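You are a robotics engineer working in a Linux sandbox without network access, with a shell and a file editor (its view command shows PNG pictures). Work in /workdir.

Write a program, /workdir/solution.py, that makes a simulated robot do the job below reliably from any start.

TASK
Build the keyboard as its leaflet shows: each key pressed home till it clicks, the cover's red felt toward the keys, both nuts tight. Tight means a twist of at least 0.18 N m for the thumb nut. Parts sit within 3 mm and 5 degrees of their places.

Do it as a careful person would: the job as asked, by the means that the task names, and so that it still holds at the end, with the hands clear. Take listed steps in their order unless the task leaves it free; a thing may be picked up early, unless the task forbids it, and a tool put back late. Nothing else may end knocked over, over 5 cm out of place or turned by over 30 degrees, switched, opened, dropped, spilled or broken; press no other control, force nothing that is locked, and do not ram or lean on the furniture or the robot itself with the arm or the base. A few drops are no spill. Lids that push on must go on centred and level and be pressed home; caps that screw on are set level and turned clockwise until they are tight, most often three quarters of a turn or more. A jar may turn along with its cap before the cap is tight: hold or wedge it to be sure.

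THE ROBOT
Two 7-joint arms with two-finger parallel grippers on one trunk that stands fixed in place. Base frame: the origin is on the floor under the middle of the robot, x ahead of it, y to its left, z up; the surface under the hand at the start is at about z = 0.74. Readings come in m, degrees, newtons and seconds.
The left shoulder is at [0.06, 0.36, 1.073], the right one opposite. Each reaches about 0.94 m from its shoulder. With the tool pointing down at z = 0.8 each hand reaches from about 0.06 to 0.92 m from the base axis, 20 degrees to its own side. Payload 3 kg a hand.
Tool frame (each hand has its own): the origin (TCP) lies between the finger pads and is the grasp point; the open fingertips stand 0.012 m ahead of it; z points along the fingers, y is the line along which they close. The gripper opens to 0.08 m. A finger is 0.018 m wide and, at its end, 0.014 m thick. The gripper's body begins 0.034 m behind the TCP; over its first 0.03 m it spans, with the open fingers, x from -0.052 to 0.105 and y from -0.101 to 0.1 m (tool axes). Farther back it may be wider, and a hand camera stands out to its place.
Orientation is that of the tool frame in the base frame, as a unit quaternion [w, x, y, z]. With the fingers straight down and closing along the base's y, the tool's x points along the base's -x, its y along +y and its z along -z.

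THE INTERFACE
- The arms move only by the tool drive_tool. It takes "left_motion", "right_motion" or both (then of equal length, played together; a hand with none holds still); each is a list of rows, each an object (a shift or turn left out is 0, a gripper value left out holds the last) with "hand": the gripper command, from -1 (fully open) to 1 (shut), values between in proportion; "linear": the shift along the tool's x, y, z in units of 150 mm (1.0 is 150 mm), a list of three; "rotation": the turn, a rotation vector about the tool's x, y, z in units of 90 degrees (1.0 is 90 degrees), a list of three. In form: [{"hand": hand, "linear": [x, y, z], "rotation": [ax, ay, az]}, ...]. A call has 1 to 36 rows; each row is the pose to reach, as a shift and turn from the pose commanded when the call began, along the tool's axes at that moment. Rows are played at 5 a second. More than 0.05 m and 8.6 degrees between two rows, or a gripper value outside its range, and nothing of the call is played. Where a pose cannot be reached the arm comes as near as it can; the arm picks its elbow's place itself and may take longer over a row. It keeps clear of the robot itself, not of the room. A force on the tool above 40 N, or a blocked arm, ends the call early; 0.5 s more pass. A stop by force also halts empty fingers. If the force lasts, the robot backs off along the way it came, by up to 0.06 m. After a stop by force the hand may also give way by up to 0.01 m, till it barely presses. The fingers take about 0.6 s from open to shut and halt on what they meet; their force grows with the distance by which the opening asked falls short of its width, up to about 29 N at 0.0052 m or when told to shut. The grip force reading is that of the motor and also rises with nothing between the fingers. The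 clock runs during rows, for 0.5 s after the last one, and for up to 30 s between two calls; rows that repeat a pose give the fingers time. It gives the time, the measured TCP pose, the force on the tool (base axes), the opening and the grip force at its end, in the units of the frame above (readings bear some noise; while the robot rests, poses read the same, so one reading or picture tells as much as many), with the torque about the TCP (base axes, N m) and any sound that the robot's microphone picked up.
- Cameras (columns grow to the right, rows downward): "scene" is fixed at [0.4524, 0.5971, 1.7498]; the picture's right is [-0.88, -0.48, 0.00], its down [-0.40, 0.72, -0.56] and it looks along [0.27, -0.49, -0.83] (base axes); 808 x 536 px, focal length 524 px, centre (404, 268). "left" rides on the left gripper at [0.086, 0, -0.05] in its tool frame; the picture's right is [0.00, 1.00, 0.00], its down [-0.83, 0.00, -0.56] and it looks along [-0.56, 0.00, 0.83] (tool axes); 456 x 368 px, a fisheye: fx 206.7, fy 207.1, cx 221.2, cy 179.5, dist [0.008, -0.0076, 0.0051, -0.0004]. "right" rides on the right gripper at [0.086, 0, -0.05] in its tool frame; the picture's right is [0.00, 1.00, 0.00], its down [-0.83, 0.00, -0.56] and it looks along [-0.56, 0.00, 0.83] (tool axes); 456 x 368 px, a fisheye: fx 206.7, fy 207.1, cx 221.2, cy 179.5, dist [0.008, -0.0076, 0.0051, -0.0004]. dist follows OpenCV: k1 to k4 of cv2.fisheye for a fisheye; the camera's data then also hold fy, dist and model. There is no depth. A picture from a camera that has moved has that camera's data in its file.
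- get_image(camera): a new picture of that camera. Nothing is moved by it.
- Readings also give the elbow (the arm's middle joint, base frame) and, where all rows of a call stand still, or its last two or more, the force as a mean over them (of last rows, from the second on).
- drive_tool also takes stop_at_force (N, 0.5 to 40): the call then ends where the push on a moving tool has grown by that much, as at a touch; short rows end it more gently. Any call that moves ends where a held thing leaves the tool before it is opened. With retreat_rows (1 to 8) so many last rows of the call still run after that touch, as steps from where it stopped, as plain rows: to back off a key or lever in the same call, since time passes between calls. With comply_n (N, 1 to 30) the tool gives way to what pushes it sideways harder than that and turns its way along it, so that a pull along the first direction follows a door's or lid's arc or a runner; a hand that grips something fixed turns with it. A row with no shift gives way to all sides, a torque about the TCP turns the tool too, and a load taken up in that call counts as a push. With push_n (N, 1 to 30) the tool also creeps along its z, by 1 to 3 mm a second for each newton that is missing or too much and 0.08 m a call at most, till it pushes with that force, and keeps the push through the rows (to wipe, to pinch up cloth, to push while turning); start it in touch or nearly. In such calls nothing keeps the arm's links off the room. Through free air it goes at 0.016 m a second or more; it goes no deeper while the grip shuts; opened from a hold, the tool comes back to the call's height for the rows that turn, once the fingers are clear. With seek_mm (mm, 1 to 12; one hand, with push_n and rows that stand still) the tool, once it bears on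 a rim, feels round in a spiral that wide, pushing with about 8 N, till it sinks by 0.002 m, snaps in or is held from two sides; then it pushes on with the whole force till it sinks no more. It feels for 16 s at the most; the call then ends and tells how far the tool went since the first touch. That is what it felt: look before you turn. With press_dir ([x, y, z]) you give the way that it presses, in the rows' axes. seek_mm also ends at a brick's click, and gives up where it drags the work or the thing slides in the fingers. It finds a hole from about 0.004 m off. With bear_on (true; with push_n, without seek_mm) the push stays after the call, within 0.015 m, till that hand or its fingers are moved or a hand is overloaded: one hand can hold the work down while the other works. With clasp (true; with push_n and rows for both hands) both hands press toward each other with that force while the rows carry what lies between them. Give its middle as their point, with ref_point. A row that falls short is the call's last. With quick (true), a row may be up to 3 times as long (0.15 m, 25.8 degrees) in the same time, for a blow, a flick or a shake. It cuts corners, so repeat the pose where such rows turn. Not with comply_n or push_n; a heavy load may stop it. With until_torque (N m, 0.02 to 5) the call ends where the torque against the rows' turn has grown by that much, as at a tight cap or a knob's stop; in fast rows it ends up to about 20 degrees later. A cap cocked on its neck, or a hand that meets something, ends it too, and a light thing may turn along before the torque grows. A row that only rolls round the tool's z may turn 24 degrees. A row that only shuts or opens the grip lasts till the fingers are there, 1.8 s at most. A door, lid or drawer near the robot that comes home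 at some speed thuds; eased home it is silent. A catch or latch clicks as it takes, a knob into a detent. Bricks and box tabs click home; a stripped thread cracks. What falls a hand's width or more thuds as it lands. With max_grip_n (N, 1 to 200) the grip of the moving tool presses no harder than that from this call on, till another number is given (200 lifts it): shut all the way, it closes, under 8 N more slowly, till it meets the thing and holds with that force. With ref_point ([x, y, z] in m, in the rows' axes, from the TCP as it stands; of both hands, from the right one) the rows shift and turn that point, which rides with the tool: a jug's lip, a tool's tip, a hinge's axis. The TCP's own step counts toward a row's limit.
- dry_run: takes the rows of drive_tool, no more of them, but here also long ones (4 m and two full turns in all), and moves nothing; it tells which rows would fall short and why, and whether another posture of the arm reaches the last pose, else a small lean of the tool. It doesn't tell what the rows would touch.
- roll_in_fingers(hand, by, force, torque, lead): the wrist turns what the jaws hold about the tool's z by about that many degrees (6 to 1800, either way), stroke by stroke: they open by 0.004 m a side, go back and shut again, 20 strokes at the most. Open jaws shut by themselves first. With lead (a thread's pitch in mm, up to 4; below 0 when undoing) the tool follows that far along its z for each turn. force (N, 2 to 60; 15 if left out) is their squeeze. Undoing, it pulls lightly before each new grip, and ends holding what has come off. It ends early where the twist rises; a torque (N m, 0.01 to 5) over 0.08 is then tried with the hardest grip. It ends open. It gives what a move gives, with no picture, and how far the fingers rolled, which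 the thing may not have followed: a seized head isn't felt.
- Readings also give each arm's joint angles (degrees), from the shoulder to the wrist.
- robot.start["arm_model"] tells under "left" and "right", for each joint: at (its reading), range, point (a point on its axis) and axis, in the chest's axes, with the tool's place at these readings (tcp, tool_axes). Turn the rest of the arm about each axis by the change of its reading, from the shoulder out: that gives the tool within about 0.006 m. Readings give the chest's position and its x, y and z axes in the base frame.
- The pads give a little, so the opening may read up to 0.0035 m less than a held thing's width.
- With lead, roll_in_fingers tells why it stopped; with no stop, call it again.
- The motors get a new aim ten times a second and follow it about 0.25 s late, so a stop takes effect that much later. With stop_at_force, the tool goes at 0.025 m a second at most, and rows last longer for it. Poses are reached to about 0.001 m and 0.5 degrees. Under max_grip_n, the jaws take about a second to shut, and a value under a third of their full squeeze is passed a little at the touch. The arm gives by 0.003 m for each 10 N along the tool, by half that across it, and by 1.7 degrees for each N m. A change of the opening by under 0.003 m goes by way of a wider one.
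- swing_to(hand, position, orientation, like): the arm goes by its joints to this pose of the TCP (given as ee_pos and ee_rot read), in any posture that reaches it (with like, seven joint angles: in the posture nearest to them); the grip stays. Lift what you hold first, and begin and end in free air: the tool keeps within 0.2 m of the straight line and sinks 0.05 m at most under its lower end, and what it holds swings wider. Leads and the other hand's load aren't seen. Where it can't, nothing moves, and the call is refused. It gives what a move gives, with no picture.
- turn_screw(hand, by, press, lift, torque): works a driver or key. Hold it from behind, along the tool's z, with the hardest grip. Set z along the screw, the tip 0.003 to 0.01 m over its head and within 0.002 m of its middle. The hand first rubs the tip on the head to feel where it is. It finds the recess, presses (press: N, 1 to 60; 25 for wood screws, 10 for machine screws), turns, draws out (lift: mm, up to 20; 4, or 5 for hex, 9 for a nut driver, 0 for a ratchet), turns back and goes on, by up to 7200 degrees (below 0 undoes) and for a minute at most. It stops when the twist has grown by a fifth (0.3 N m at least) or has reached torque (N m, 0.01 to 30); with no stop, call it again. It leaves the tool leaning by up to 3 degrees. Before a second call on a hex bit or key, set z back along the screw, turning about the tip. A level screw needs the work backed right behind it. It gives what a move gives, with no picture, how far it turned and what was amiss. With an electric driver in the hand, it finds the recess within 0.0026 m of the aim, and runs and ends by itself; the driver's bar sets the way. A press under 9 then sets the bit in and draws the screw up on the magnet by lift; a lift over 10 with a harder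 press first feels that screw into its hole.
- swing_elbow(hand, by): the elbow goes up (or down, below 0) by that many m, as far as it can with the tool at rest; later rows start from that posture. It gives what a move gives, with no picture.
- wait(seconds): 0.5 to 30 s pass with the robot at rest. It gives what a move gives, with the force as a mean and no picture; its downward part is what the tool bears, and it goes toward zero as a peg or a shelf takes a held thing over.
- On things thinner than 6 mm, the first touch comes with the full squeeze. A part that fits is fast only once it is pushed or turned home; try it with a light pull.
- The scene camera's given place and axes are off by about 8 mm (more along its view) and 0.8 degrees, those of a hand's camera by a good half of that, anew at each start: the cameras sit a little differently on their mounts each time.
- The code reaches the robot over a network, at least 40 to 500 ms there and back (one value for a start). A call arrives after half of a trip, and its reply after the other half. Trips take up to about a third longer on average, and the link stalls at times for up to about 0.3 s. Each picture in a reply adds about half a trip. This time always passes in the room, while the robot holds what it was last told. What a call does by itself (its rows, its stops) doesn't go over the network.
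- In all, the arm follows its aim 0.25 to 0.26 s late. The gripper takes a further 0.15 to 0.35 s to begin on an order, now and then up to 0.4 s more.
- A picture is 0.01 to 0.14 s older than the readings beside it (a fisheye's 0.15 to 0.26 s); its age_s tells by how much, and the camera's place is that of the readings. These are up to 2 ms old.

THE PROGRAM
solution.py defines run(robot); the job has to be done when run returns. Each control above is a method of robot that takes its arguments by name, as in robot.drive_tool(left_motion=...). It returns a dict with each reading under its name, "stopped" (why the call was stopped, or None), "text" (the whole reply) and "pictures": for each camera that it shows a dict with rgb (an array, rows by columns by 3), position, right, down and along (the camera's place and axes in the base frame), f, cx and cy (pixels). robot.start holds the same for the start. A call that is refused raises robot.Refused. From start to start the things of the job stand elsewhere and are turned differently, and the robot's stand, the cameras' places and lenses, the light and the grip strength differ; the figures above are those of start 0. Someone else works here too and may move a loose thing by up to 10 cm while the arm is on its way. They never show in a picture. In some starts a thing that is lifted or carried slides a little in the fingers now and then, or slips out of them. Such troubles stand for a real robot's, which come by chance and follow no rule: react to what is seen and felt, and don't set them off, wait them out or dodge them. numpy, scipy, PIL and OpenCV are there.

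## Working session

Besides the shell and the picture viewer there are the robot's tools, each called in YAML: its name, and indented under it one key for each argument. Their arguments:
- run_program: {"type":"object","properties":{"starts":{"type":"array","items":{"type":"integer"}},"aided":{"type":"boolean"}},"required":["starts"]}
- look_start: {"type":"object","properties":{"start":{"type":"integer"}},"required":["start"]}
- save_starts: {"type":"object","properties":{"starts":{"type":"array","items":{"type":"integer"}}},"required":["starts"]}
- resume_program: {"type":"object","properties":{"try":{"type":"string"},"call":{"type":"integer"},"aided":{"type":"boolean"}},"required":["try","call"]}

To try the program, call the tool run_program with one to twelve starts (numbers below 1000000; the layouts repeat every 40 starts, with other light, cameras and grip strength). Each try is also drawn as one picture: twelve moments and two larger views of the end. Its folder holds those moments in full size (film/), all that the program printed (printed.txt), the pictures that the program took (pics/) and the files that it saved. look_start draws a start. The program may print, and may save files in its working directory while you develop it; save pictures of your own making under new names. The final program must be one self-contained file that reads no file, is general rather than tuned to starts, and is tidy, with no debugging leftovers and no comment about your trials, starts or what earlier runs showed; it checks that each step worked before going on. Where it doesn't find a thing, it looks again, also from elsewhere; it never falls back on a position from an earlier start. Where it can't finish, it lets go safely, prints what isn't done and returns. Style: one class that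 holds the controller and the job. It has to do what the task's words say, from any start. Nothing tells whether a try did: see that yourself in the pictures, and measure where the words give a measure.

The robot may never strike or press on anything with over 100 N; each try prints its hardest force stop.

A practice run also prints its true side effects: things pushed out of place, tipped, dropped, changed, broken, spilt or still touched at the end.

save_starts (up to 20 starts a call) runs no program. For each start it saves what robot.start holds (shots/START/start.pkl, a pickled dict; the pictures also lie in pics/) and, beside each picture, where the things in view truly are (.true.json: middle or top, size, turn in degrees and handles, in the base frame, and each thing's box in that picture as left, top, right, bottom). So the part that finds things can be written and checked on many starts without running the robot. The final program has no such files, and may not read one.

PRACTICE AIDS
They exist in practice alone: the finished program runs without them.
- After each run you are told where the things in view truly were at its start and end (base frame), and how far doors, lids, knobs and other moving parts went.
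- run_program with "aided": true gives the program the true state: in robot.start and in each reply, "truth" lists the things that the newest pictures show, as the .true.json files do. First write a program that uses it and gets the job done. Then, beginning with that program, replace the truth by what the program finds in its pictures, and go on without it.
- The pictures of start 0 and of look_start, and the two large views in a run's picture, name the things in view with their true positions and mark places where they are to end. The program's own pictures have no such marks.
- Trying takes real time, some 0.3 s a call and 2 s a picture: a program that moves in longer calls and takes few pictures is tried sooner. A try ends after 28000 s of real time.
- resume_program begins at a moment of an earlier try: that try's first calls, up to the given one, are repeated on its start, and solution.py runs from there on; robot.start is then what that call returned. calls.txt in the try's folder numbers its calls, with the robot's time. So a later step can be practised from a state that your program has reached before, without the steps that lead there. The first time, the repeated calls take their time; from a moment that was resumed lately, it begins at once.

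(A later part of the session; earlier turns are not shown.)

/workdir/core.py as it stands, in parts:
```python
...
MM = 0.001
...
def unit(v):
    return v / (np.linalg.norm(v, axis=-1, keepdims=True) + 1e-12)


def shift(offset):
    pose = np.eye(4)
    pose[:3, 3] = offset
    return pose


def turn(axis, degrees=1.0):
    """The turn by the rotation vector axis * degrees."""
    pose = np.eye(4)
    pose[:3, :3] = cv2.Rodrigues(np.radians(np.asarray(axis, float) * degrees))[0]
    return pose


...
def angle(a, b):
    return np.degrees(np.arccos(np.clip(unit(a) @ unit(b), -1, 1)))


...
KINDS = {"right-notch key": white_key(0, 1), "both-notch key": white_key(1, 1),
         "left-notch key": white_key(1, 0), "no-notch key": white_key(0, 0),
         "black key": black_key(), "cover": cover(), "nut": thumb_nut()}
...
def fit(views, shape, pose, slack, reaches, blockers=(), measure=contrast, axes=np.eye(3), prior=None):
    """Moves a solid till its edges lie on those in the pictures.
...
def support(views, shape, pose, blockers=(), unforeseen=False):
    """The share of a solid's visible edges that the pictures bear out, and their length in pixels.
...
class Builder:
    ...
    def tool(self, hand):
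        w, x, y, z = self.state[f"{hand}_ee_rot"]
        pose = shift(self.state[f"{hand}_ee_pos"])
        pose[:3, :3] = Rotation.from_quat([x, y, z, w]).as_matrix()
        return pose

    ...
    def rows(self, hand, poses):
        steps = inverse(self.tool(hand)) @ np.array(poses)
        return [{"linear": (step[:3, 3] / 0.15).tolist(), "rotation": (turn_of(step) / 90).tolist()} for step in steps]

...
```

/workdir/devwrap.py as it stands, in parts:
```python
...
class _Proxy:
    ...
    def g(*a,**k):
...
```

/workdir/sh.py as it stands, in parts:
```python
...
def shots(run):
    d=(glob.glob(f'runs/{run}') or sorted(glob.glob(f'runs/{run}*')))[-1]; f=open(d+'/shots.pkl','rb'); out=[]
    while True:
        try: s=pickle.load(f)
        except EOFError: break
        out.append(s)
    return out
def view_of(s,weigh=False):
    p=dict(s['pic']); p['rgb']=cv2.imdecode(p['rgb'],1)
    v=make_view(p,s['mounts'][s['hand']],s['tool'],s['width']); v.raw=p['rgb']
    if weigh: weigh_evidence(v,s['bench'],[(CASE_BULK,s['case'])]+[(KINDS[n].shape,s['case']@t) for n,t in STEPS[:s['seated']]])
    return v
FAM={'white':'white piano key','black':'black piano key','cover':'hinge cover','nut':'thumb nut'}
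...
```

```bash
cd /workdir; cat devwrap.py; cat sh.py; cat h3.py; cat ed.py; cat dv.py; cat lg; ls; ls runs* 2>/dev/null | head -40
```

```text
# ---- dev wrapper
import pickle as _pk, time as _t, traceback as _tb, os as _os
np.set_printoptions(precision=1,suppress=True,linewidth=200)
_log=open('log.txt','w'); _shots=open('shots.pkl','wb'); _B=[None]; _stack=[]; _n=[0]; _truth=[None]; _last=[None]
def _pv(T): return np.round(np.r_[T[:3,3]*1000,turn_of(T)],1)
def _tv(h,T): return f"{np.round(T[:3,3]*1000,1)} yaw {upright_yaw(T):.0f} lean {angle(T[:3,2],-Z):.0f}"
def _w(s):
    b=_B[0]; _log.write(f"{b.state['time_s'] if b else 0:7.1f} #{_n[0]} {' '*len(_stack)}{s}\n"); _log.flush()
_FAM={'white piano key':'white','black piano key':'black','hinge cover':'cover','thumb nut':'nut'}
def _match(name,pose):
    c=[t for t in _truth[0] or [] if _FAM.get(t['name'])==KINDS[name].family]
    if not c: return ''
    t=min(c,key=lambda t:np.linalg.norm(t['centre']-pose[:3,3]))
    return f" | d {np.round((pose[:3,3]-t['centre'])*1000,1)} yaw {wrap(heading(pose[:3,0])-t['yaw']-90):.0f} tilt {angle(pose[:3,2],Z):.0f}/{t['tilt']}"
def _s(x):
    if isinstance(x,np.ndarray): return str(_pv(x)) if x.shape==(4,4) else str(np.round(x*1000,1)) if x.size<7 else 'arr'
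    if isinstance(x,Record):
        if hasattr(x,'rivals'): return f"<{x.name} {_pv(x.pose)} {'PERCHED ' if x.perched else ''}sc {getattr(x,'score',0):.2f} b {getattr(x,'borne',0):.2f} in {x.inside:.2f} ar {getattr(x,'around',0):.2f} ld {getattr(x,'lead',0):.2f} riv {' '.join(k[:2]+'%.2f'%g.score for k,g in x.rivals.items() if k!=x.name)}{_match(x.name,x.pose)}>"
        if hasattr(x,'twist'): return f"<move {x.hand} {_tv(x.hand,x.tool)} op {x.opening*1000:.0f} tw {x.twist} n {x.carries} cost {x.cost:.1f} -> {_tv(x.hand,x.release)}>"
        if hasattr(x,'stroke'): return f"<{x.manner} {x.hand} {_tv(x.hand,x.tool)} op {x.opening*1000:.0f} way {heading(x.way):.0f} len {x.length}>"
        return 'rec'
    if isinstance(x,(list,tuple)): return '['+', '.join(_s(y) for y in x[:16])+']'
    if isinstance(x,float): return '%.4f'%x
    return str(x)[:60]
class _Proxy:
    def __init__(s,r): s._r=r; s.start=r.start; s.Refused=r.Refused
    def __getattr__(s,k):
        def f(**a):
            _n[0]+=1; r=getattr(s._r,k)(**a)
            if k=='get_image':
                _truth[0]=r.get('truth'); b=_B[0]; h=a['camera']; p=dict(r['pictures'][h]); p['rgb']=cv2.imencode('.png',p['rgb'])[1]
                strip=lambda q:Record(**{k:v for k,v in vars(q).items() if k not in('views','rivals')})
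                _pk.dump(dict(n=_n[0],hand=h,tool=b.tool(h),width=b.width(h),pic=p,truth=_truth[0],stack=list(_stack),mounts=b.mounts,case=b.case,bench=b.bench,held=b.held,seated=len(b.seated),dropped=b.dropped,loose=[strip(q) for q in b.loose]),_shots); _shots.flush(); _w('picture')
            elif k=='dry_run':
                t=[v for q,v in r.items() if 'short' in q]
                if t: _w('dry: '+t[0][:170])
            else:
                h='left' if 'left_motion' in a else 'right' if 'right_motion' in a else a.get('hand'); b=_B[0]; b.state=r
                if k=='wait':
                    d=max(np.linalg.norm(np.array(r[q+'_ee_pos'])-_last[0][q+'_ee_pos']) for q in SIDE); _last[0]=r
                    if d>.0005 or r.get('heard'): _w(f". wait {d*1000:.1f} {'HEARD '+str(r['heard']) if r.get('heard') else ''}")
                    return r
                _last[0]=r
                _w(f". {h[0]} {len(a.get(h+'_motion',[]))} {[k for k in a if 'motion' not in k]} {_tv(h,b.tool(h))} F {r[h+'_wrist_force']} M {r[h+'_moment'][2]} w {r[h+'_width']*1000:.1f} j5 {r[h+'_joint angles'][4]:.0f} {'HEARD '+str(r['heard']) if r.get('heard') else ''} {'STOP '+r['stopped'][:110] if r['stopped'] else ''}")
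            return r
        return f
def _trace(f,name,skip=0,args=True,after=None):
    def g(*a,**k):
        if args: _w(f"{name} {' '.join(_s(x) for x in a[skip:])}")
        _stack.append(name); t=_t.process_time()
        try: r=f(*a,**k)
        except Setback as e:
            _stack.pop()
            if not getattr(e,'seen',0): e.seen=1; _w(f'SETBACK in {name}: {e}')
            raise
        _stack.pop(); dt=_t.process_time()-t
        if r is not None and _s(r)!='rec' or after: _w(f"{name} = {_s(r)} {after(*a) if after else ''} {'cpu %.0f'%dt if dt>2 else ''}")
        return r
    return g
for _k in 'survey search_case look_for_missing pick set_down put_aside nudge lower_in press screw_down make_room do_step recover'.split(): setattr(Builder,_k,_trace(getattr(Builder,_k),_k,1))
for _k in 'choose_move hemmed_in confirm turning_range'.split(): setattr(Builder,_k,_trace(getattr(Builder,_k),_k,1,False))
Builder.inspect=_trace(Builder.inspect,'inspect',1,True,lambda b,p:_s(p))
Builder.find_case=_trace(Builder.find_case,'find_case',1,True,lambda b:f"{_pv(b.case)} {[_pv(m) for m in b.mounts.values()]}")
Builder.sight_seat=_trace(Builder.sight_seat,'sight_seat',1,False,lambda b,v:str(_pv(inverse(b.bench)@b.case)))
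_fh=fit_held
def fit_held(view,name,held,*a):
    r=_fh(view,name,held,*a); _w(f"fit_held {'SLID' if r[1] else ''} {support([view],KINDS[name].shape,view.tool@r[0])[0]:.2f} {_pv(inverse(held)@r[0])}{_match(name,view.tool@r[0])}"); return r
_se=search
def search(*a):
    r=_se(*a)
    for p in r: _w('found '+_s(p))
    return r
best_push=_trace(best_push,'best_push',1,False); find_perched=_trace(find_perched,'find_perched',1,False)
def run(robot):
    b=Builder(_Proxy(robot)); _last[0]=robot.start; _B[0]=b
    try: DEV(b) if 'DEV' in globals() else b.build()
    except Exception: _w('CRASH '+_tb.format_exc()); print(_tb.format_exc()[-600:])
    import resource; _w(f'END rss {resource.getrusage(0).ru_maxrss//1024} cpu {_t.process_time():.0f} seated {len(b.seated)}')
import pickle,glob,cv2,numpy as np
from dv import *
def shots(run):
    d=(glob.glob(f'runs/{run}') or sorted(glob.glob(f'runs/{run}*')))[-1]; f=open(d+'/shots.pkl','rb'); out=[]
    while True:
        try: s=pickle.load(f)
        except EOFError: break
        out.append(s)
    return out
def view_of(s,weigh=False):
    p=dict(s['pic']); p['rgb']=cv2.imdecode(p['rgb'],1)
    v=make_view(p,s['mounts'][s['hand']],s['tool'],s['width']); v.raw=p['rgb']
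    if weigh: weigh_evidence(v,s['bench'],[(CASE_BULK,s['case'])]+[(KINDS[n].shape,s['case']@t) for n,t in STEPS[:s['seated']]])
    return v
FAM={'white':'white piano key','black':'black piano key','cover':'hinge cover','nut':'thumb nut'}
def held_truth(s):
    h=s['held']; c=(s['tool']@h.gripped)[:3,3]
    return min([t for t in s['truth'] if t['name']==FAM[KINDS[h.name].family]],key=lambda t:np.linalg.norm(t['centre']-c))
def holds(run):
    out=[]
    for s in shots(run):
        if s['held'] and 'sight_load' in s['stack']+['sight_load']:
            if 'pick' in s['stack']: out.append([])
            out[-1].append(s)
    return out
from sh import *
rows=[]
for r in (0,2,4,6,8,9,11,18,28):
    S=shots(f'017_start{r}'); g=None
    for s in S:
        h=s['held']
        if not h: g=None; continue
        if 'pick' in s['stack'] and g is None: g=h.gripped.copy(); first=True
        if g is None or KINDS[h.name].family not in('black','white'): continue
        if KINDS[h.name].family=='white' and s['n']%3: continue
        v=view_of(s); shape=KINDS[h.name].shape; axes=v.tool[:3,:3]; before=v.tool@g
        t=min([t for t in s['truth'] if t['name']==FAM[KINDS[h.name].family]],key=lambda t:np.linalg.norm(t['centre']-before[:3,3]))
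        err=np.linalg.norm(t['centre']-before[:3,3])*1000; dt=abs(angle(before[:3,2],Z)-t['tilt']); dt=min(dt,abs(180-angle(before[:3,2],Z)-t['tilt']))
        firm=fit([v],shape,before,(1.5,.5,.4,.4,.4,.25),(5,4,3,2,1.5),axes=axes); f=support([v],shape,firm)[0]
        slide=g[:3,0]*[1,0,1] if abs(g[1,0])<.5 else X; best=(-9,0,0,0)
        for d,sw in itertools.product((0,3,-3,7,-7,12,-12),(0,6,-6)):
            p=fit([v],shape,v.tool@shift(d*MM*slide)@turn(Y,sw)@g,(3,.5,2,.5,3,.4),(5,4,3,2,1.5),axes=axes); a,b=gap(p,before)
            best=max(best,(support([v],shape,p)[0]-a/.4-b/400,a*1000,b,np.linalg.norm(t['centre']-p[:3,3])*1000))
        dy=(inverse(v.tool)@firm)[1,3]-g[1,3]
        rows.append((KINDS[h.name].family,r,s['n'],s['hand'],err,dt,f,best[0]-f,*best[1:],dy*1000))
pickle.dump(rows,open('h3.pkl','wb'))
for fam in('black','white'):
    R=[x for x in rows if x[0]==fam]; ok=[x for x in R if x[4]<2.7 and x[5]<2.5]; bad=[x for x in R if x not in ok]
    print(fam,len(ok),'firm q',np.quantile([x[6] for x in ok],[0,.05,.5]),'margin q',np.quantile([x[7] for x in ok],[.5,.8,.9,.95,.99,1]))
    print(' bad',*[f"{x[1]}#{x[2]} e{x[4]:.0f} t{x[5]:.0f} f{x[6]:.2f} m{x[7]:.2f} r{x[10]:.0f};" for x in bad[::max(1,len(bad)//22)]])
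for r in (0,2,4,6,11,28): print(r,[(fam[0]+h[0],np.round(np.quantile(d,[.1,.5,.9]),1).tolist()) for fam in('black','white') for h in SIDE for d in [[x[11] for x in rows if x[:2]==(fam,r) and x[3]==h and x[4]<2.7]] if len(d)>3])
import glob,sys
def rep(a,b,n=1):
    hits=[p for p in glob.glob('/workdir/src/*.py') if a in open(p).read()]
    tot=sum(open(p).read().count(a) for p in hits)
    assert tot==n,(tot,a[:80])
    for p in hits: s=open(p).read().replace(a,b); open(p,'w').write(s)
def func(name,text):
    """replace a whole function/method by name"""
    import re
    for p in glob.glob('/workdir/src/*.py'):
        L=open(p).read().split('\n')
        for i,l in enumerate(L):
            m=re.match(r'( *)def '+name+r'\(',l)
            if m and len(m[1]) in (0,4):
                j=i+1
                while j<len(L) and (not L[j].strip() or L[j].startswith(m[1]+' ')): j+=1
                while not L[j-1].strip(): j-=1
                if not text.strip():
                    while j<len(L) and not L[j].strip(): j+=1
                L[i:j]=text.strip('\n').split('\n') if text.strip() else []; open(p,'w').write('\n'.join(L)); return
    raise KeyError(name)
from core import *
import pickle,json,glob,time,sys
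np.set_printoptions(precision=2,suppress=True,linewidth=160)
def tool_of(st,h):
    q=st[h+'_ee_rot']; T=shift(st[h+'_ee_pos']); T[:3,:3]=Rotation.from_quat([*q[1:],q[0]]).as_matrix(); return T
def mount_of(d): return shift(d[:3])@turn(np.degrees(d[3:6]))
def mk(s,mount=None):
    h,st,pic=s[:3]; v=make_view(pic,np.eye(4) if mount is None else mount[h],tool_of(st,h),st[h+'_width']); v.hand=h; v.truth=s[3]; v.tag=s[4]; return v
def load(run):
    S=pickle.load(open(f'/workdir/runs/{run}/shots.pkl','rb')); return S
def save(n,im,f=1):
    im=np.clip(im,0,255).astype(np.uint8)
    if f!=1: im=cv2.resize(im,None,fx=f,fy=f,interpolation=cv2.INTER_CUBIC)
    cv2.imwrite(f'/workdir/v/{n}.png',im[:,:,::-1] if im.ndim==3 else im)
def draw(v,items,f=2,crop=None,gamma=.7,mask=False,text=None):
    im=255*(np.clip(v.rgb,0,255)/255)**gamma
    if mask: im=im*(0.6+0.4*cv2.resize(v.free,im.shape[1::-1]))[...,None]
    im=np.clip(cv2.resize(im,None,fx=f,fy=f,interpolation=cv2.INTER_CUBIC),0,255).astype(np.uint8)
    for k,(shape,pose,*bl) in enumerate(items):
        e=visible_edges(v,shape,pose,*bl)
        for u in project(v,e.points)*f+(f-1)/2: cv2.circle(im,(int(round(u[0])),int(round(u[1]))),1 if f>2 else 0,[(255,0,0),(0,255,255),(255,255,0),(255,0,255)][k%4],-1)
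    if crop is not None:
        c,r=crop; u=(project(v,c)*f).astype(int); r=int(r*f); u=np.clip(u,0,np.array(im.shape[1::-1])); im=cv2.copyMakeBorder(im,r,r,r,r,0)[u[1]:u[1]+2*r,u[0]:u[0]+2*r].copy()
    if text: cv2.putText(im,text,(3,14),0,.45,(255,255,0))
    return im
def grid(ims,n):
    ims=list(ims)
    while len(ims)%n: ims.append(ims[0]*0)
    return np.vstack([np.hstack(ims[i:i+n]) for i in range(0,len(ims),n)])
def pv(T): return np.round(np.r_[T[:3,3]*1000,turn_of(T)],2)
def edge_report(shape,pairs,minlen=3):
    """pairs: (view,pose,blockers); least-squares displacement of each straight model edge"""
    key=lambda p,a:(tuple(np.round(np.abs(a),2)),tuple(np.round((p-a*(p@a))*1000,1)))
    acc={}
    for v,pose,*bl in pairs:
        e=visible_edges(v,shape,pose,*bl)
        if not len(e.points): continue
        off,s=contrast(v,e,2.5); b=s.argmax(1); P=carry(inverse(pose),e.points); A=e.along@pose[:3,:3]; M=e.across@pose[:3,:3]
        for i in range(len(P)):
            if 0<b[i]<len(off)-1: acc.setdefault(key(P[i],A[i]),[]).append((*M[i],off[b[i]]*e.pixel[i],s[i,b[i]]**2/e.pixel[i]**2,e.pixel[i],s[i,b[i]]))
    for k,r in sorted(acc.items()):
        r=np.array(r)
        if len(r)<minlen: continue
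        x=np.zeros(3)
        for _ in range(6):
            w=r[:,4]/(1+((r[:,:3]@x-r[:,3])/r[:,5]/.6)**2); H=(r[:,:3].T*w)@r[:,:3]; x=np.linalg.solve(H+np.eye(3)*w.sum()*.01,(r[:,:3].T*w)@r[:,3])
        print(np.array(k[0]),np.array(k[1]),'->',np.round(x*1000,2),len(r),'%.2f'%r[:,6].mean())
D0,_=pickle.load(open('/workdir/cal0.pkl','rb')); M0={h:mount_of(D0[h]) for h in D0}
def tpose(t):
    return shift(t['centre'])@turn(Z,t['yaw']+90)
LAY=pickle.load(open('/workdir/layouts.pkl','rb'))
def calib(S,n,tags=('case','base'),quiet=False):
    V=[mk(s) for s in S if s[4] in tags]; C=shift([*(LAY[n%40][0]-[.0142,.0213]),CASE_Z]); sight=[]
    for v in V:
        s,T=sight_case(v,C)
        if not quiet: print('  ',v.hand,'%.2f'%s,pv(inverse(C)@T))
        if s>.4: sight.append((v.hand,v.given,inverse(v.pose)@T))
    C,M=solve_mounts(sight,C)
    if not quiet:
        print(n,pv(C),{h:pv(M[h]) for h in M})
        print('   resid',np.array([pv(inverse(C)@g@M[h]@k) for h,g,k in sight]))
    return C,M
def face_report(shape,pairs,keyf=None,sig=1.0,slack=(5,5,5,1,1,1),minw=5,reach=2.5):
    """joint LS of face offsets and per-view poses. pairs: (view,pose,[blockers])"""
    idx={}; rows=[]
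    for vi,(v,pose,*bl) in enumerate(pairs):
        e=visible_edges(v,shape,pose,*bl)
        if not len(e.points): continue
        off,s=contrast(v,e,reach); pk=s*(s==ndimage.maximum_filter1d(s,3)); pk[:,[0,-1]]=0; b=(pk*np.exp(-.5*(off/reach)**2)).argmax(1)
        P=carry(inverse(pose),e.points); Mv=e.across@pose[:3,:3]
        src=np.argmin(np.linalg.norm(shape.points[None]-P[:,None],axis=2),1)
        for i in range(len(P)):
            n1,n2=shape.faces[src[i]]
            if n1@n2>.9999: n2=np.cross(n1,shape.along[src[i]]); n2=n2*np.sign(n2@[1,.9,.8]); pr='p'
            else: pr=''
            B=np.linalg.pinv(np.array([n1,n2])); c=Mv[i]@B; ent=[]
            for n,cc in zip((n1,n2),c):
                k=keyf(P[i],n) if keyf else None
                if k is None: k=pr+str((np.round(n,2)+0).tolist())+' %.1f'%(n@P[i]*1000)
                ent.append((idx.setdefault(k,len(idx)),cc))
            rows.append((vi,ent,np.r_[Mv[i],np.radians(np.cross(P[i],Mv[i]))*1000],e.pixel[i]*1000,off[b[i]],e.weight[i]*pk[i,b[i]]**2))
    K=len(idx); N=K+6*len(pairs); A=np.zeros((len(rows),N)); y=np.array([r[4] for r in rows]); w0=np.array([r[5] for r in rows])
    for j,(vi,ent,J,px,_,_) in enumerate(rows):
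        for k,c in ent: A[j,k]+=c/px
        A[j,K+6*vi:K+6*vi+6]=J/px
    Pr=np.diag(np.r_[np.full(K,1/sig**2),np.tile(1/np.array(slack,float)**2,len(pairs))]); x=np.zeros(N)
    for sp in (2,1,.7,.6,.5,.5):
        w=.15*w0/(1+((A@x-y)/sp)**2)**2; H=(A.T*w)@A; x=np.linalg.solve(H+Pr,(A.T*w)@y)
    for k,i in sorted(idx.items()):
        if H[i,i]>minw: print(f'{k}: {x[i]:+.2f} ({H[i,i]:.0f})',end=' | ')
    print('\nmean pose step',x[K:].reshape(-1,6).mean(0))
def ground_of(C):
    B=assembled([(BOARD,C)])
    return lambda p: np.maximum(top_of(B,p.reshape(-1,3)),TABLE_Z).reshape(p.shape[:-1])
#!/bin/bash
# lg RUN [from_call to_call] [a]: compact log
d=runs/$1; [ -d $d ] || d=$(ls -d runs/$1* | tail -1); f=${2:-0}; t=${3:-99999}
awk -v f=$f -v t=$t -v a="$4" '{n=substr($2,2)+0} n>=f&&n<=t&&(a!=""||($3!="."&&$3!="picture"&&$3!="found")||/STOP|HEARD/)' $d/log.txt | sed -E "s/ +/ /g; s/\[ /[/g; s/ \]/]/g; s/-0\.([] ])/0\1/g; s/\.([] ])/\1/g; s/stopped in row/row/; s/the force on the tool changed.*/force/; s/\['stop_at_force'\]/sf/; s/\['quick'\]/q/" | cut -c1-${W:-170}
b1.py
b2.py
b3.py
b4.py
b5.py
b6.py
b7.py
b8.py
ba1.py
ba2.py
baseviews.pkl
blacks.pkl
blacks2.pkl
build.sh
c1.py
cal.pkl
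cal0.pkl
cam.py
core.py
devwrap.py
dv.py
ed.py
eng.py
ex1.py
ex2.py
ex3.py
ex4.py
ex5.py
ex6.py
geo1.py
geo2.py
geo3.py
h1.py
h2.py
h3.pkl
h3.py
holds.pkl
layouts.pkl
lg
lib0.py
lib1.py
mk.sh
mock
mock.py
o1.txt
o2.txt
p1.py
p2.py
p3.py
pics
runs
sh.py
shots
solution.py
src
src_bak1
src_bak2
start0
stats.py
stats2.py
t1.py
t10.py
t11.py
t12.py
t13.py
t14.py
t15.py
t16.py
t17.py
t18.py
t19.py
t2.py
t20.py
t21.py
t22.py
t23.py
t24.py
t25.py
t26.py
t27.py
t28.py
t29.py
t3.py
t30.py
t31.py
t32.py
t33.py
t4.py
t5.py
t6.py
t7.py
t8.py
t9.py
t_fing.py
u1.py
u2.py
u3.py
u4.py
u5.py
u6.py
u7.py
u8.py
u9.py
v
w1.py
w2.py
w3.py
x.py
x1.py
x2.py
x3.py
x4.py
xl.py
003_start0
004_start0
005_start13
005_start18
005_start2
005_start28
005_start35
005_start4
006_start0
007_start0
008_start0
009_start0
010_start0
011_start0
012_start3
013_start3
014_start3
015_start3
015_start5
016_start3
017_start0
017_start1
017_start11
017_start18
017_start2
017_start28
017_start4
017_start6
017_start8
017_start9
018_start4
019_start0
019_start10
019_start18
019_start2
019_start35
019_start4
019_start8
019_start9
```

```bash
cd /workdir; cat src/a_head.py src/c_kit.py src/f_perch.py
```

```text
"""Builds the one-octave keyboard kit with two arms.

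Everything is found with the hand cameras, by fitting solid models of the kit to the pictures.
Poses are 4 x 4 matrices; lengths are in metres, except in the kit's dimensions (mm).
The axes of the case and of every part: x toward the rear, y to the player's left, z up.
"""
import contextlib
import functools
import itertools
from types import SimpleNamespace as Record

import cv2
import numpy as np
from scipy import ndimage
from scipy.optimize import least_squares
from scipy.spatial import ConvexHull
from scipy.spatial.transform import Rotation

cv2.setNumThreads(1)

MM = 0.001
X, Y, Z = np.eye(3)


# ---------------------------------------------------------------- the kit, the bench and the hand

def ring(x, y, z, radius):
    points = drum(x, y, radius, [z], sides=12)
    return np.vstack([points, points[:1]])


def rectangle(xs, ys, z):
    return box(xs, ys, [z])[[0, 1, 3, 2, 0]]


def part_kind(family, shade, shape, holds, holes=()):
    """A kind of part. holes are places and normals. A hold is the axis along which the fingers
    close, the sides that they may come from, and the middle and size of the block they grip."""
    low, high = shape.corners.min(axis=0), shape.corners.max(axis=0)
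    grid = np.array(list(itertools.product(*np.linspace(low, high, 24).T)))
    return Record(family=family, shade=shade, shape=shape, size=high - low,
                  middle=grid[distance_to(shape, grid) < 1e-6].mean(axis=0),
                  holes=[(np.array(place) * MM, normal) for place, normal in holes],
                  holds=[(axis, sides, np.array(place) * MM, np.array(size) * MM)
                         for axis, sides, place, size in holds])


def white_key(left_notch, right_notch):
    tail = (-11 + 6.25 * right_notch, 11 - 6.25 * left_notch)
    middle, width = sum(tail) / 2, tail[1] - tail[0]
    places = [(x, middle, width) for x in (-4, 14, 32, 48)] + [(-32, 0, 22), (-49, 0, 22)]
    return part_kind(
        "white", "light", solid(box((-60, -18), (-11, 11), (-9, 9)), box((-19, 60), tail, (-9, 9))),
        holds=[(axis, (side, -side), (x, y, 0), (0, w, 18))
               for axis, side in ((Y, Z), (Z, Y)) for x, y, w in places],
        holes=[((-40, 0, -9), -Z), ((40, middle, -9), -Z)])


def black_key():
    raised = np.vstack([box((-38.3, 22.5), (-5.9, 5.9), [2.6]), box((-32, 22.5), (-4.8, 4.8), [14.5])])
    return part_kind(
        "black", "dark", solid(box((-38.3, 38.5), (-5.9, 5.9), (-15, 2.7)), raised),
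        holds=[(axis, (side, -side), (x, 0, 0), (0, 11, 30))
               for axis, side in ((Y, Z), (Z, Y)) for x in (-4, -21, 12)]
        + [(X, (Y, -Y), (0, 0, z), (77, 12, 0)) for z in (-6, -2, -10)]
        + [(X, (Z, -Z), (0, y, -6), (77, 0, 18)) for y in (0, -4, 4)])


def cover():
    return part_kind(
        "cover", "dark", solid(box((-24, 24), (-95.5, 95.5), (-5, 5)), prints=[ring(8, y, 5, 3) for y in STUDS]),
        holds=[(X, (Z,), (0, y, 0), (48, 0, 10)) for y in (23.5, 0, -25, 50, -45, 82, -66)],
        holes=[((8, y, 5), Z) for y in STUDS])


def thumb_nut():
    shape = solid(drum(0, 0, 12.8, (-1.5, 6.5)), drum(0, 0, 6.5, (-6.5, -1.4), sides=16),
                  prints=[ring(0, 0, z, 2.5) for z in (6.5, -6.5)])
    shape.mirrors = True
    return part_kind("nut", "shiny", shape, holds=[(Y, (Z, -Z), (x, 0, 2.5), (0, 25, 8)) for x in (0, -3, 3)]
                     + [(Y, (X, -X), (0, 0, 2.5), (0, 25, 0))], holes=[((0, 0, 6.5), Z), ((0, 0, -6.5), -Z)])


def pin(x, y):
    return np.vstack([drum(x, y, 2.3, (-1, 6.4), sides=8), drum(x, y, 1.1, [9.4], sides=8)])


PALM = np.vstack([box((-16, 19), (-98, 98), [-35]), box((-26, 26), (-102, 102), [-75]),
                  box((-32, 32), (-102, 102), (-100, -128))])
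HAND_BODY = [PALM, box((-52, -20), (-18, 18), (-85, -45)), drum(0, 0, 55, (-290, -128), sides=8),
             np.vstack([box([x], (-16, 16), [z]) for x, z in ((101, -54), (79, -66), (115, -76), (93, -90))])]


def fingers(opening_mm):
    """Both fingers' pieces, in the tool frame like the body with its camera and wrist."""
    pieces = []
    for side in (-1, 1):
        inner, step, tip, knuckle = side * (opening_mm / 2 + np.array([0, 3, 14, 26]))
        pieces += [box((-9, 9), (inner, tip), (-7, 12.4)),
                   np.vstack([box((-9, 9), (step, tip), [-6]), box((-11, 11), (step, knuckle), (-28, -35))])]
    return pieces


@functools.cache
def hand_in_view(opening_mm):
    return solid(PALM, *fingers(opening_mm), spacing=1)


STUDS = (70.5, -70.5)
WHITE_ROW = [(82.25 - 23.5 * i, notch) for i, notch in enumerate(
    ["right", "both", "left", "right", "both", "both", "left", "no"])]
BLACK_ROW = (70.5, 0, -47, 47, -23.5)
KINDS = {"right-notch key": white_key(0, 1), "both-notch key": white_key(1, 1),
         "left-notch key": white_key(1, 0), "no-notch key": white_key(0, 0),
         "black key": black_key(), "cover": cover(), "nut": thumb_nut()}

# The leaflet's steps in their order: each a kind of part and its seat in the case. Of the five keys of
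# the third picture, the plain one goes in before its neighbour, so that the fingers can take it out again
# if it lies the wrong way round.
STEPS = ([(f"{notch}-notch key", shift(np.array([0, y, 9]) * MM)) for y, notch in WHITE_ROW[:6] + WHITE_ROW[:5:-1]]
         + [("black key", shift(np.array([21.5, y, 15]) * MM)) for y in BLACK_ROW]
         + [("cover", shift(np.array([70, 0, 23.5]) * MM))]
         + [("nut", shift(np.array([78, y, 34.5]) * MM)) for y in STUDS])

PIN_PLACES = np.array(
    [(0, y) + place[:2] / MM for y, notch in WHITE_ROW for place, _ in KINDS[f"{notch}-notch key"].holes]
    + [(x, y) for y in BLACK_ROW for x in (-0.5, 51.5)])
CASE_PIECES = [box((-65.8, 94), (-106, 150), (-14, -0.3)), box((-65.8, 94), (95.7, 150), (-14, 8)),
               box((-65.8, 94), (-106, -95.7), (-14, 8)), box((61.8, 94), (-95.5, 95.5), (-14, 17.8)),
               *[drum(78, y, 2.7, (17, 39), sides=8) for y in STUDS]]
CASE = solid(*CASE_PIECES, *[pin(x, y) for x, y in PIN_PLACES],
             prints=[rectangle((41, 55), ys, 8.6) for ys in ((103.5, 120.7), (125.3, 142.5))]
             + [rectangle((-60.8, 89.5), (99, 147), 8.6), box([-60], (-95.5, 95.5), [-0.2])])

# The bench, in the axes of the case: the board under it and the leaflet stand behind it.
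TABLE_Z, BOARD_Z, CASE_Z = 0.74, 0.752, 0.766
BOARD = solid(box((-161, 179.5), (-368.7, 411.3), (-26, -14)))
LEDGE_X, LEDGE_Z = 189 * MM, (55 * MM, 77 * MM)
BRACKETS = [box((189, 380), (y - 9, y + 9), (-26, 60)) for y in (-569, -179, 221, 611)]
STAND = solid(np.vstack([box([x], (-578, 620), [z]) for x, z in ((189, 55), (189, 77), (355, 336), (380, 55))]),
              *BRACKETS, spacing=1)
FURNITURE = solid(box((-161, 179.5), (-368.7, 411.3), (-26, -14)), *BRACKETS, spacing=1)
TABLE_TOP = ((-0.40, 0.26), (-0.555, 0.595))
CASE_BULK = solid(*CASE_PIECES, box((-43, 55), (-88, 88), (-1, 9.5)), spacing=1)
# ---------------------------------------------------------------- finding a part that has fallen onto the case

PERCHED_SLACK = (6, 6, 6, 6, 6, 6)


def mark_known_edges(view, shape):
    """Adds to a view the mask of the pixels that lie off the edges of a solid given in the base frame."""
    edges = visible_edges(view, shape, np.eye(4))
    ends = project(view, edges.points[:, None] + np.array([[-1.5], [1.5]]) * MM * edges.along[:, None])
    view.unforeseen = np.ones(view.rgb.shape[:2], np.float32)
    cv2.polylines(view.unforeseen, list(np.round(ends * 16).astype(np.int32)), False, 0, 2, shift=4)


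def unforeseen_edges(views, grid):
    """The edges that the views show on a plan grid besides the known ones, as numbers with twice their angle."""
    field = 0
    for view in views:
        pixels = project(view, grid)
        along_x, along_y = np.gradient(np.log(sample(view.rgb, pixels) + 25), axis=(0, 1))
        slopes = along_x + 1j * along_y
        usable = sample(view.unforeseen, pixels) * sample(view.free, pixels / 2)
        field = field + usable * np.sum(slopes ** 2, axis=2) / (np.sum(abs(slopes) ** 2, axis=2) + 0.006)
    return [cv2.GaussianBlur(part.astype(np.float32), (0, 0), 1.5)[::2, ::2] for part in (field.real, field.imag)]


def outline_pattern(shape, pose):
    """A pattern like unforeseen_edges (2 mm cells) for a solid's upper edges as seen from above."""
    points, along = carry(pose, shape.points), shape.along @ pose[:3, :3].T
    upper = ((shape.faces @ pose[2, :3]).max(axis=1) > 0.7) & (abs(along[:, 2]) < 0.5)
    cells = np.round(points[upper, :2] / (2 * MM)).astype(int)
    pattern = np.zeros(2 * abs(cells).max(axis=0) + 1, complex)
    np.add.at(pattern, tuple((cells + abs(cells).max(axis=0)).T),
              shape.length[upper] / shape.length[upper].sum() * (along[upper, 1] - 1j * along[upper, 0]) ** 2)
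    return pattern.real.astype(np.float32), pattern.imag.astype(np.float32)


def perched_starts(views, kind, middle, half_x, half_y):
    """Level poses of a part at which the views have the most edges that nothing else explains."""
    grids = [plan_grid(middle * [1, 1, 0] + (CASE_Z + level * MM) * Z, half_x, half_y, MM) for level in range(8, 57, 6)]
    fields, found = [unforeseen_edges(views, grid) for grid in grids], []
    for rest, yaw in itertools.product(LYING[kind.family], range(0, 360, 6)):
        if yaw % 180 == 0 or kind.family != "nut" or abs(rest[2, 2]) < 0.5:
            pose = turn(Z, yaw) @ rest
            pattern, top = outline_pattern(kind.shape, pose), carry(pose, kind.shape.corners)[:, 2].max()
            for grid, field in zip(grids, fields):
                likeness = sum(cv2.filter2D(seen, -1, wanted, borderType=cv2.BORDER_CONSTANT) for seen, wanted in zip(field, pattern))
                row, column = np.unravel_index(likeness.argmax(), likeness.shape)
                found.append((likeness.max(), shift(grid[2 * row, 2 * column] - top * Z) @ pose))
    starts = []
    for _, pose in sorted(found, key=lambda each: -each[0]):
        if len(starts) < 24 and all(np.greater(gap(pose, other), (8 * MM, 14)).any() for other in starts):
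            starts.append(pose)
    return starts


def find_perched(views, name, middle, half_x, half_y, built, guesses=()):
    """The part on or against the case, the first of the known solids, that best explains the views; or None."""
    built = [(shape, pose) for shape, pose in built if np.linalg.norm(pose[:3, 3] - middle) < half_y + 0.17]
    kind, blockers = KINDS[name], [(assembled(built), np.eye(4))]
    heights, found = draw_heights(built), []
    for view in views:
        mark_known_edges(view, blockers[0][0])

    def refine(pose, reaches, blocking):
        pose = fit(views, kind.shape, pose, PERCHED_SLACK, reaches, blocking)
        points = carry(pose, kind.shape.points)
        sunk = np.quantile(height_at(heights, points) - points[:, 2], 0.95)
        aside = distance_to(CASE_BULK, carry(inverse(built[0][1]), points) * [1, 1, 0]).min()
        borne = support(views, kind.shape, pose, blocking, unforeseen=True)[0]
        return borne - ramp(sunk, 2 * MM, 20 * MM) - ramp(aside, 15 * MM, 40 * MM), pose

    for start in [*guesses, *perched_starts(views, kind, middle, half_x, half_y)]:
        across = np.cross(Z, start[:3, np.argmax(kind.size * (1 - abs(start[2, :3])))])
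        found += [refine(spun(start, turn(across, tilt)), (8, 6, 4, 3, 2), ()) for tilt in (0, 9, -9)]
    leaders = sorted(found, key=lambda each: -each[0])[:4]
    found = [refine(pose @ turn(axis, degrees), (5, 4, 3, 2, 1.5), blockers) for _, pose in leaders
             for axis, degrees in ((X, 0), (X, 90), (X, -90), (X, 180), (Y, 180), (Z, 180), (X, 20), (X, -20))]
    worth, pose = max(found, key=lambda each: each[0] + 0.3 * hole_darkness(views, kind, each[1]) + 0.02 * each[1][2, 2])
    part = judged(views, name, pose, blockers)
    return Record(**vars(part), rivals={name: part}, inspected=False, perched=True) if worth > 0.25 else None
```

```bash
cd /workdir; export OMP_NUM_THREADS=1 OPENBLAS_NUM_THREADS=1; cat > h4.py <<'E'
from sh import *
# in-hand truth drift per hold
for run in sorted(glob.glob('runs/01[79]_*')):
    r=run[5:]; S=shots(r); g=None; n0=0; out=[]; tot=0
    for s in S:
        h=s['held']
        if not h: g=None; continue
        if 'pick' in s['stack']: g=h.gripped.copy(); n0=s['n']; last=np.zeros(3); lt=0; tot+=1
        if g is None: continue
        before=s['tool']@g
        c=[t for t in s['truth'] if t['name']==FAM[KINDS[h.name].family]]
        if not c: continue
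        t=min(c,key=lambda t:np.linalg.norm(t['centre']-before[:3,3]))
        d=(t['centre']-before[:3,3])*1000; dt=s['tool'][:3,:3].T@d
        tl=angle(before[:3,2],Z); dtl=min(abs(tl-t['tilt']),abs(180-tl-t['tilt']))
        if np.linalg.norm(dt-last)>3 or abs(dtl-lt)>3.5:
            out.append(f"   #{s['n']} ({n0}) {h.name[:5]} {s['stack'][-1]} tool d {np.round(dt,1)} base {np.round(d,1)} dtilt {dtl:.0f} down {np.round(s['tool'][2,:3]*-1,2)} w {h.width*1000:.1f}->{s['width']*1000:.1f}")
            last=dt; lt=dtl
    print(r,tot); print('\n'.join(out))
E
python h4.py
```

```text
017_start0 23
   #427 (427) left- pick tool d [ 0.1  5.8 -0.3] base [-0.4  5.8  0.3] dtilt 0 down [0. 0. 1.] w 15.2->15.1
   #788 (788) left- pick tool d [-1.6  3.6  1.3] base [ 3.3 -1.3 -2.1] dtilt 90 down [-0.61  0.    0.79] w 16.0->16.0
   #792 (788) left- set_down tool d [-1.1  3.4  1.9] base [-3.4  2.2 -0.5] dtilt 5 down [0.73 0.   0.69] w 16.0->16.0
   #1215 (1215) black pick tool d [  2.3  -0.  -12.6] base [ 0.3 -0.4 12.8] dtilt 7 down [-0.14 -0.    0.99] w 11.8->11.8
   #1259 (1259) black pick tool d [-2.5 -0.2 -9.2] base [ 0.8 -0.8  9.5] dtilt 11 down [ 0.14 -0.    0.99] w 11.9->11.9
   #1265 (1259) black lower_in tool d [-1.6  0.1 -8.8] base [1.1 0.1 8.9] dtilt 1 down [ 0.06 -0.01  1.  ] w 11.9->11.9
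   #1271 (1259) black set_down tool d [-1.7  0.3 -9.8] base [-0.2  0.   9.9] dtilt 11 down [ 0.17 -0.01  0.98] w 11.9->11.8
   #1450 (1450) black pick tool d [-11.3   0.5   5.9] base [12.3 -3.4  0.7] dtilt 0 down [0.52 0.   0.86] w 76.3->76.3
   #1511 (1504) black set_down tool d [ 0.7 -0.2 -1.3] base [ 0.8 -0.9  0.9] dtilt 7 down [0.47 0.   0.88] w 76.6->76.7
017_start1 3

017_start11 33
   #154 (154) left- pick tool d [ 3.3 -0.3  1. ] base [-2.1  0.9 -2.6] dtilt 6 down [ 0.51 -0.03  0.86] w 16.0->16.0
   #890 (890) black pick tool d [ 3.5  0.2 -0.4] base [-3.4  0.7 -0.6] dtilt 0 down [ 0.28 -0.    0.96] w 11.6->11.6
   #1360 (1348) black lower_in tool d [-0.2 -0.1  1.7] base [-0.1 -0.1 -1.7] dtilt 8 down [-0.2  -0.    0.98] w 11.7->11.7
   #1388 (1348) black set_down tool d [-0.9 -0.4  5.1] base [-0.1 -0.4 -5.1] dtilt 11 down [-0.2  -0.    0.98] w 11.7->10.9
   #1462 (1447) black lower_in tool d [ 0.1 -0.1 -4.1] base [-0.4  0.1  4.1] dtilt 7 down [-0.13  0.01  0.99] w 11.0->11.0
017_start18 13

017_start2 17
   #436 (436) both- pick tool d [ 2.2 -0.1  2.6] base [ 2.9 -1.7  0.5] dtilt 0 down [-0.86  0.    0.52] w 8.6->8.6
   #818 (815) black lower_in tool d [-1.2 -0.2  1.3] base [ 1.4 -0.2 -1.1] dtilt 5 down [ 0.14 -0.01  0.99] w 10.8->10.8
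   #838 (815) black lower_in tool d [-1.2 -0.3  0.4] base [ 1.2 -0.3 -0.2] dtilt 0 down [ 0.15 -0.01  0.99] w 10.8->10.7
   #906 (906) black pick tool d [-4.1  0.5 -6.9] base [-4.1 -0.4  6.9] dtilt 11 down [-0. -0.  1.] w 11.5->11.5
   #915 (906) black lower_in tool d [-4.3  0.4 -7.3] base [3.5 0.3 7.8] dtilt 2 down [ 0.11 -0.01  0.99] w 11.5->11.4
017_start28 25
   #872 (867) black lower_in tool d [-0.5 -0.   3.8] base [ 0.5 -0.  -3.8] dtilt 1 down [-0.   -0.01  1.  ] w 11.2->10.6
017_start4 18
   #921 (921) black pick tool d [ 0.5 -0.2 -7.7] base [-0.3 -0.4  7.7] dtilt 11 down [-0.01  0.    1.  ] w 11.8->11.8
   #924 (921) black lower_in tool d [-0.1 -0.5 -7.8] base [ 1.  -0.5  7.7] dtilt 2 down [-0.12 -0.01  0.99] w 11.8->11.8
   #938 (921) black lower_in tool d [ 0.2 -0.3 -7.8] base [ 1.9 -0.2  7.6] dtilt 11 down [-0.26  0.01  0.96] w 11.8->11.8
   #964 (921) black lower_in tool d [-0.3  0.3 -7.6] base [1.5 0.4 7.4] dtilt 7 down [-0.17  0.01  0.99] w 11.8->11.8
   #1050 (1046) black lower_in tool d [-1.8 -0.   4.4] base [ 1.7 -0.  -4.4] dtilt 4 down [-0.02 -0.    1.  ] w 11.1->11.1
   #1159 (1159) black pick tool d [0.1 0.5 0.8] base [-0.4  0.4 -0.8] dtilt 5 down [-0.19 -0.    0.98] w 77.0->77.0
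017_start6 25
   #221 (221) right pick tool d [-15.7   7.7   2.7] base [11.3 13.6  1.7] dtilt 2 down [0.28 0.   0.96] w 22.2->22.2
   #432 (432) right pick tool d [-1.6 -2.6  2.9] base [ 2.2 -2.  -3.1] dtilt 85 down [-0.69  0.07  0.72] w 16.2->16.2
   #436 (432) right set_down tool d [-2.1 -2.7  2. ] base [-3.8 -1.2  0.1] dtilt 1 down [ 0.72 -0.01  0.69] w 16.2->16.2
   #475 (475) right pick tool d [ 1.8 -3.5  1.6] base [-3.9 -1.7  0.4] dtilt 1 down [-0.79 -0.    0.62] w 17.1->17.1
   #478 (475) right set_down tool d [ 1.8 -3.7  1.3] base [-1.4  3.5 -2.1] dtilt 86 down [ 0.61 -0.    0.79] w 17.1->17.1
017_start8 18
   #672 (672) both- pick tool d [ 0.4  0.7 -1.6] base [-0.4  0.3  1.7] dtilt 4 down [-0.05 -0.19  0.98] w 9.1->9.1
   #907 (878) left- lower_in tool d [-0.5  0.  -0.4] base [0.5 0.  0.4] dtilt 4 down [-0. -0.  1.] w 15.4->15.4
017_start9 19
   #157 (157) right pick tool d [-0.5 -6.3  0.3] base [ 0.2 -6.3 -0.4] dtilt 1 down [-0. -0.  1.] w 15.1->15.1
   #249 (249) right pick tool d [ 0.7 -4.5  0.8] base [ 1.4  4.4 -0.3] dtilt 49 down [0.5  0.17 0.85] w 15.9->15.7
   #252 (249) right set_down tool d [ 0.6 -5.3  1.4] base [-3.9  3.9 -0.2] dtilt 0 down [-0.85  0.01  0.52] w 15.9->15.6
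   #384 (384) both- pick tool d [-21.2   0.9   2.7] base [21.2 -3.   0.3] dtilt 10 down [ 0.14 -0.    0.99] w 9.6->9.6
   #390 (384) both- set_down tool d [-21.1   0.4   2.9] base [-18.2 -10.8   1.9] dtilt 1 down [ 0.22 -0.01  0.98] w 9.6->9.6
   #727 (727) no-no pick tool d [ 1.2 -0.2 -3.2] base [-1.3 -0.6  3.1] dtilt 1 down [-0.   -0.18  0.98] w 21.5->21.5
019_start0 23
   #961 (947) black lower_in tool d [-0.2  0.3  7.4] base [ 0.1  0.3 -7.4] dtilt 2 down [-0. -0.  1.] w 11.4->9.9
   #982 (947) black recover tool d [-32.3  -7.  119.3] base [  45.3  -34.4 -110. ] dtilt 12 down [0.21 0.   0.98] w 11.4->80.1
   #986 (947) black recover tool d [-17.2 -29.1 110. ] base [  24.5  -23.2 -110. ] dtilt 0 down [ 0. -0.  1.] w 11.4->80.1
   #990 (947) black set_down tool d [ 0.7 -0.2  7.5] base [-0.5 -0.5 -7.5] dtilt 1 down [-0. -0.  1.] w 11.4->9.9
   #1015 (1015) black pick tool d [ 0.   0.2 -0.1] base [-0.1  0.2  0.1] dtilt 4 down [-0.    0.01  1.  ] w 11.6->11.6
019_start10 14
   #791 (791) left- pick tool d [14.8  0.2  0.8] base [-14.7   1.1  -0.9] dtilt 1 down [ 0. -0.  1.] w 15.4->15.4
   #1491 (1491) black pick tool d [-1.2 -0.3 -6.9] base [-0.8 -0.3  6.9] dtilt 34 down [ 0.28 -0.    0.96] w 76.8->76.8
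019_start18 23
   #134 (134) black pick tool d [-9.1  0.3  2.5] base [9.5 0.4 0.1] dtilt 1 down [0.28 0.   0.96] w 11.8->11.8
   #786 (786) black pick tool d [ 1.3 -0.4 -1.3] base [-0.1 -1.   1.5] dtilt 5 down [-0.17  0.16  0.97] w 28.7->28.7
019_start2 24
   #316 (316) left- pick tool d [-3.8 -0.3 -1.9] base [3.4 0.5 2.4] dtilt 2 down [0.14 0.   0.99] w 15.7->15.7
   #525 (470) both- recover tool d [-14.4  13.6 114.7] base [  39.4   -7.1 -109.3] dtilt 19 down [0.21 0.   0.98] w 8.6->79.7
   #529 (470) both- recover tool d [-20.1 -10.1 116.3] base [  22.2   -4.1 -116.3] dtilt 31 down [ 0. -0.  1.] w 8.6->79.7
   #533 (470) both- set_down tool d [-0.  -0.2  0. ] base [ 0.1  0.2 -0. ] dtilt 0 down [ 0.51 -0.    0.86] w 8.6->8.6
   #654 (590) both- recover tool d [-17.1  15.1 115.8] base [  43.    -7.6 -109.7] dtilt 19 down [0.21 0.   0.98] w 9.0->79.7
   #658 (590) both- recover tool d [-18.8  -9.2 115.6] base [  20.4   -3.4 -115.7] dtilt 31 down [ 0.   -0.01  1.  ] w 9.0->79.7
   #662 (590) both- set_down tool d [-0.3 -0.1 -1.1] base [ 0.4 -0.1  1. ] dtilt 3 down [ 0.6 -0.   0.8] w 9.0->9.0
   #1349 (1349) black pick tool d [-9.6 -0.3  7.5] base [ -0.1  -0.4 -12.1] dtilt 3 down [-0.76 -0.01  0.64] w 75.8->75.8
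019_start35 19
   #833 (828) black lower_in tool d [-0.4 -0.2  0.2] base [ 0.4 -0.2 -0.2] dtilt 5 down [ 0. -0.  1.] w 11.8->11.8
019_start4 25
   #786 (760) black lower_in tool d [0.1 0.2 5.5] base [ 0.1 -0.1 -5.5] dtilt 3 down [0.   0.01 1.  ] w 11.6->10.5
   #802 (760) black recover tool d [-40.2  -7.4 110.5] base [  30.8  -26.1 -110.7] dtilt 0 down [-0. -0.  1.] w 11.6->80.0
   #806 (760) black recover tool d [-29.9  66.2  99.2] base [ 45.9  56.1 -99.4] dtilt 0 down [0. 0. 1.] w 11.6->80.0
   #810 (760) black set_down tool d [-0.4 -0.5  5.9] base [ 0.4 -0.4 -5.9] dtilt 3 down [-0. -0.  1.] w 11.6->10.5
   #1534 (1534) nut pick tool d [-1.6  0.5  0. ] base [ 0.6 -1.3  0.9] dtilt 5 down [ 0.57 -0.06  0.82] w 25.1->25.1
   #1573 (1570) nut set_down tool d [-1.8 -0.6  3.4] base [ 3.3  1.3 -1.6] dtilt 2 down [ 0.6 -0.   0.8] w 23.1->23.0
019_start8 24
   #371 (358) both- recover tool d [  7.2  59.2 112.3] base [   8.3   58.8 -112.5] dtilt 0 down [0. 0. 1.] w 9.5->79.8
   #375 (358) both- recover tool d [ 15.4 138.2  99.7] base [  20.7  137.3 -100. ] dtilt 0 down [0. 0. 1.] w 9.5->79.8
   #379 (358) both- set_down tool d [-0.   0.3 -0. ] base [ 0.1 -0.3  0. ] dtilt 0 down [0.03 0.01 1.  ] w 9.5->9.5
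019_start9 24
   #158 (158) right pick tool d [-0.4 -6.2  0.4] base [ 0.1 -6.2 -0.4] dtilt 1 down [-0. -0.  1.] w 14.9->14.9
   #318 (318) both- pick tool d [-7.9  0.1 -0.4] base [ 7.4 -2.7  0.4] dtilt 0 down [ 0. -0.  1.] w 8.4->8.4
   #773 (767) black lower_in tool d [-2.1  0.3  7.6] base [ 2.1  0.3 -7.6] dtilt 2 down [ 0. -0.  1.] w 11.4->9.6
   #802 (767) black recover tool d [-28.1 -13.1 110.5] base [  24.1  -20.3 -110.4] dtilt 0 down [0. 0. 1.] w 11.4->79.4
   #806 (767) black recover tool d [-35.2  19.2  95. ] base [ 38.6   9.7 -95.2] dtilt 0 down [-0. -0.  1.] w 11.4->79.4
   #1034 (990) black recover tool d [-16.1  -9.6 106. ] base [   8.8  -16.4 -106. ] dtilt 8 down [-0.  0.  1.] w 11.1->79.8
   #1038 (990) black recover tool d [-17.6  18.8  91.1] base [ 22.3  13.7 -90.9] dtilt 8 down [ 0. -0.  1.] w 11.1->79.8
   #1042 (990) black set_down tool d [ 0.8 -0.1 -0.5] base [ 0.8 -0.4  0.2] dtilt 1 down [0.36 0.   0.93] w 11.1->11.1
```

```bash
cd /workdir; export OMP_NUM_THREADS=1 OPENBLAS_NUM_THREADS=1; cat > h5.py <<'E'
from sh import *
part=int(sys.argv[1]); rows=[]
for run in sorted(glob.glob('runs/01[79]_*'))[part::2]:
    r=run[5:]; S=shots(r); g=None
    for s in S:
        h=s['held']
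        if not h: g=None; continue
        fresh='pick' in s['stack']
        if fresh: g=h.gripped.copy()
        if g is None or s['hand']!=h.hand: continue
        fam=KINDS[h.name].family; before=s['tool']@g
        c=[t for t in s['truth'] if t['name']==FAM[fam]]
        if not c: continue
        t=min(c,key=lambda t:np.linalg.norm(t['centre']-before[:3,3]))
        def errs(p):
            tl=angle(p[:3,2],Z); return np.linalg.norm(t['centre']-p[:3,3])*1000,min(abs(tl-t['tilt']),abs(180-tl-t['tilt']))
        e=errs(before)
        if fam=='white' and e[0]<3 and s['n']%4: continue
        v=view_of(s); shape=KINDS[h.name].shape; axes=v.tool[:3,:3]; C=[]
        for dy in (0,1,-1):
            p=fit([v],shape,v.tool@shift(dy*MM*Y)@g,(1.5,.5,.4,.5,.6,.3),(5,4,3,2,1.5),axes=axes); C.append(('firm',dy,0,p,*support([v],shape,p),*errs(p)))
        slide=g[:3,0]*[1,0,1] if abs(g[1,0])<.5 else X; down=unit(-axes[2]*[1,0,1])
        st=[('long',d,sw,slide) for d in (0,3,-3,7,-7,12,-12)+((17,-17,22,-22) if fam=='white' else ()) for sw in (0,6,-6)]+[('down',d,sw,down) for d in (4,8,12,-4,-8,-12) for sw in (0,6,-6)]
        for k,d,sw,w in st:
            p=fit([v],shape,v.tool@shift(d*MM*w)@turn(Y,sw)@g,(3,.5,2,.5,3,.4),(5,4,3,2,1.5),axes=axes); C.append((k,d,sw,p,*support([v],shape,p),*errs(p)))
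        rows.append(dict(r=r,n=s['n'],fam=fam,fresh=fresh,where=s['stack'][-1],before=before,tool=v.tool,e=e,C=C,dw=(h.width-s['width'])*1000,w=h.width*1000))
    pickle.dump(rows,open(f'h5_{part}.pkl','wb'))
E
(time python h5.py 0) 2>&1 | tail -4 & (time python h5.py 1) 2>&1 | tail -4; wait
```

```text
real	4m41.569s
user	4m36.837s
sys	0m0.627s

real	5m53.716s
user	5m45.751s
sys	0m1.131s
```

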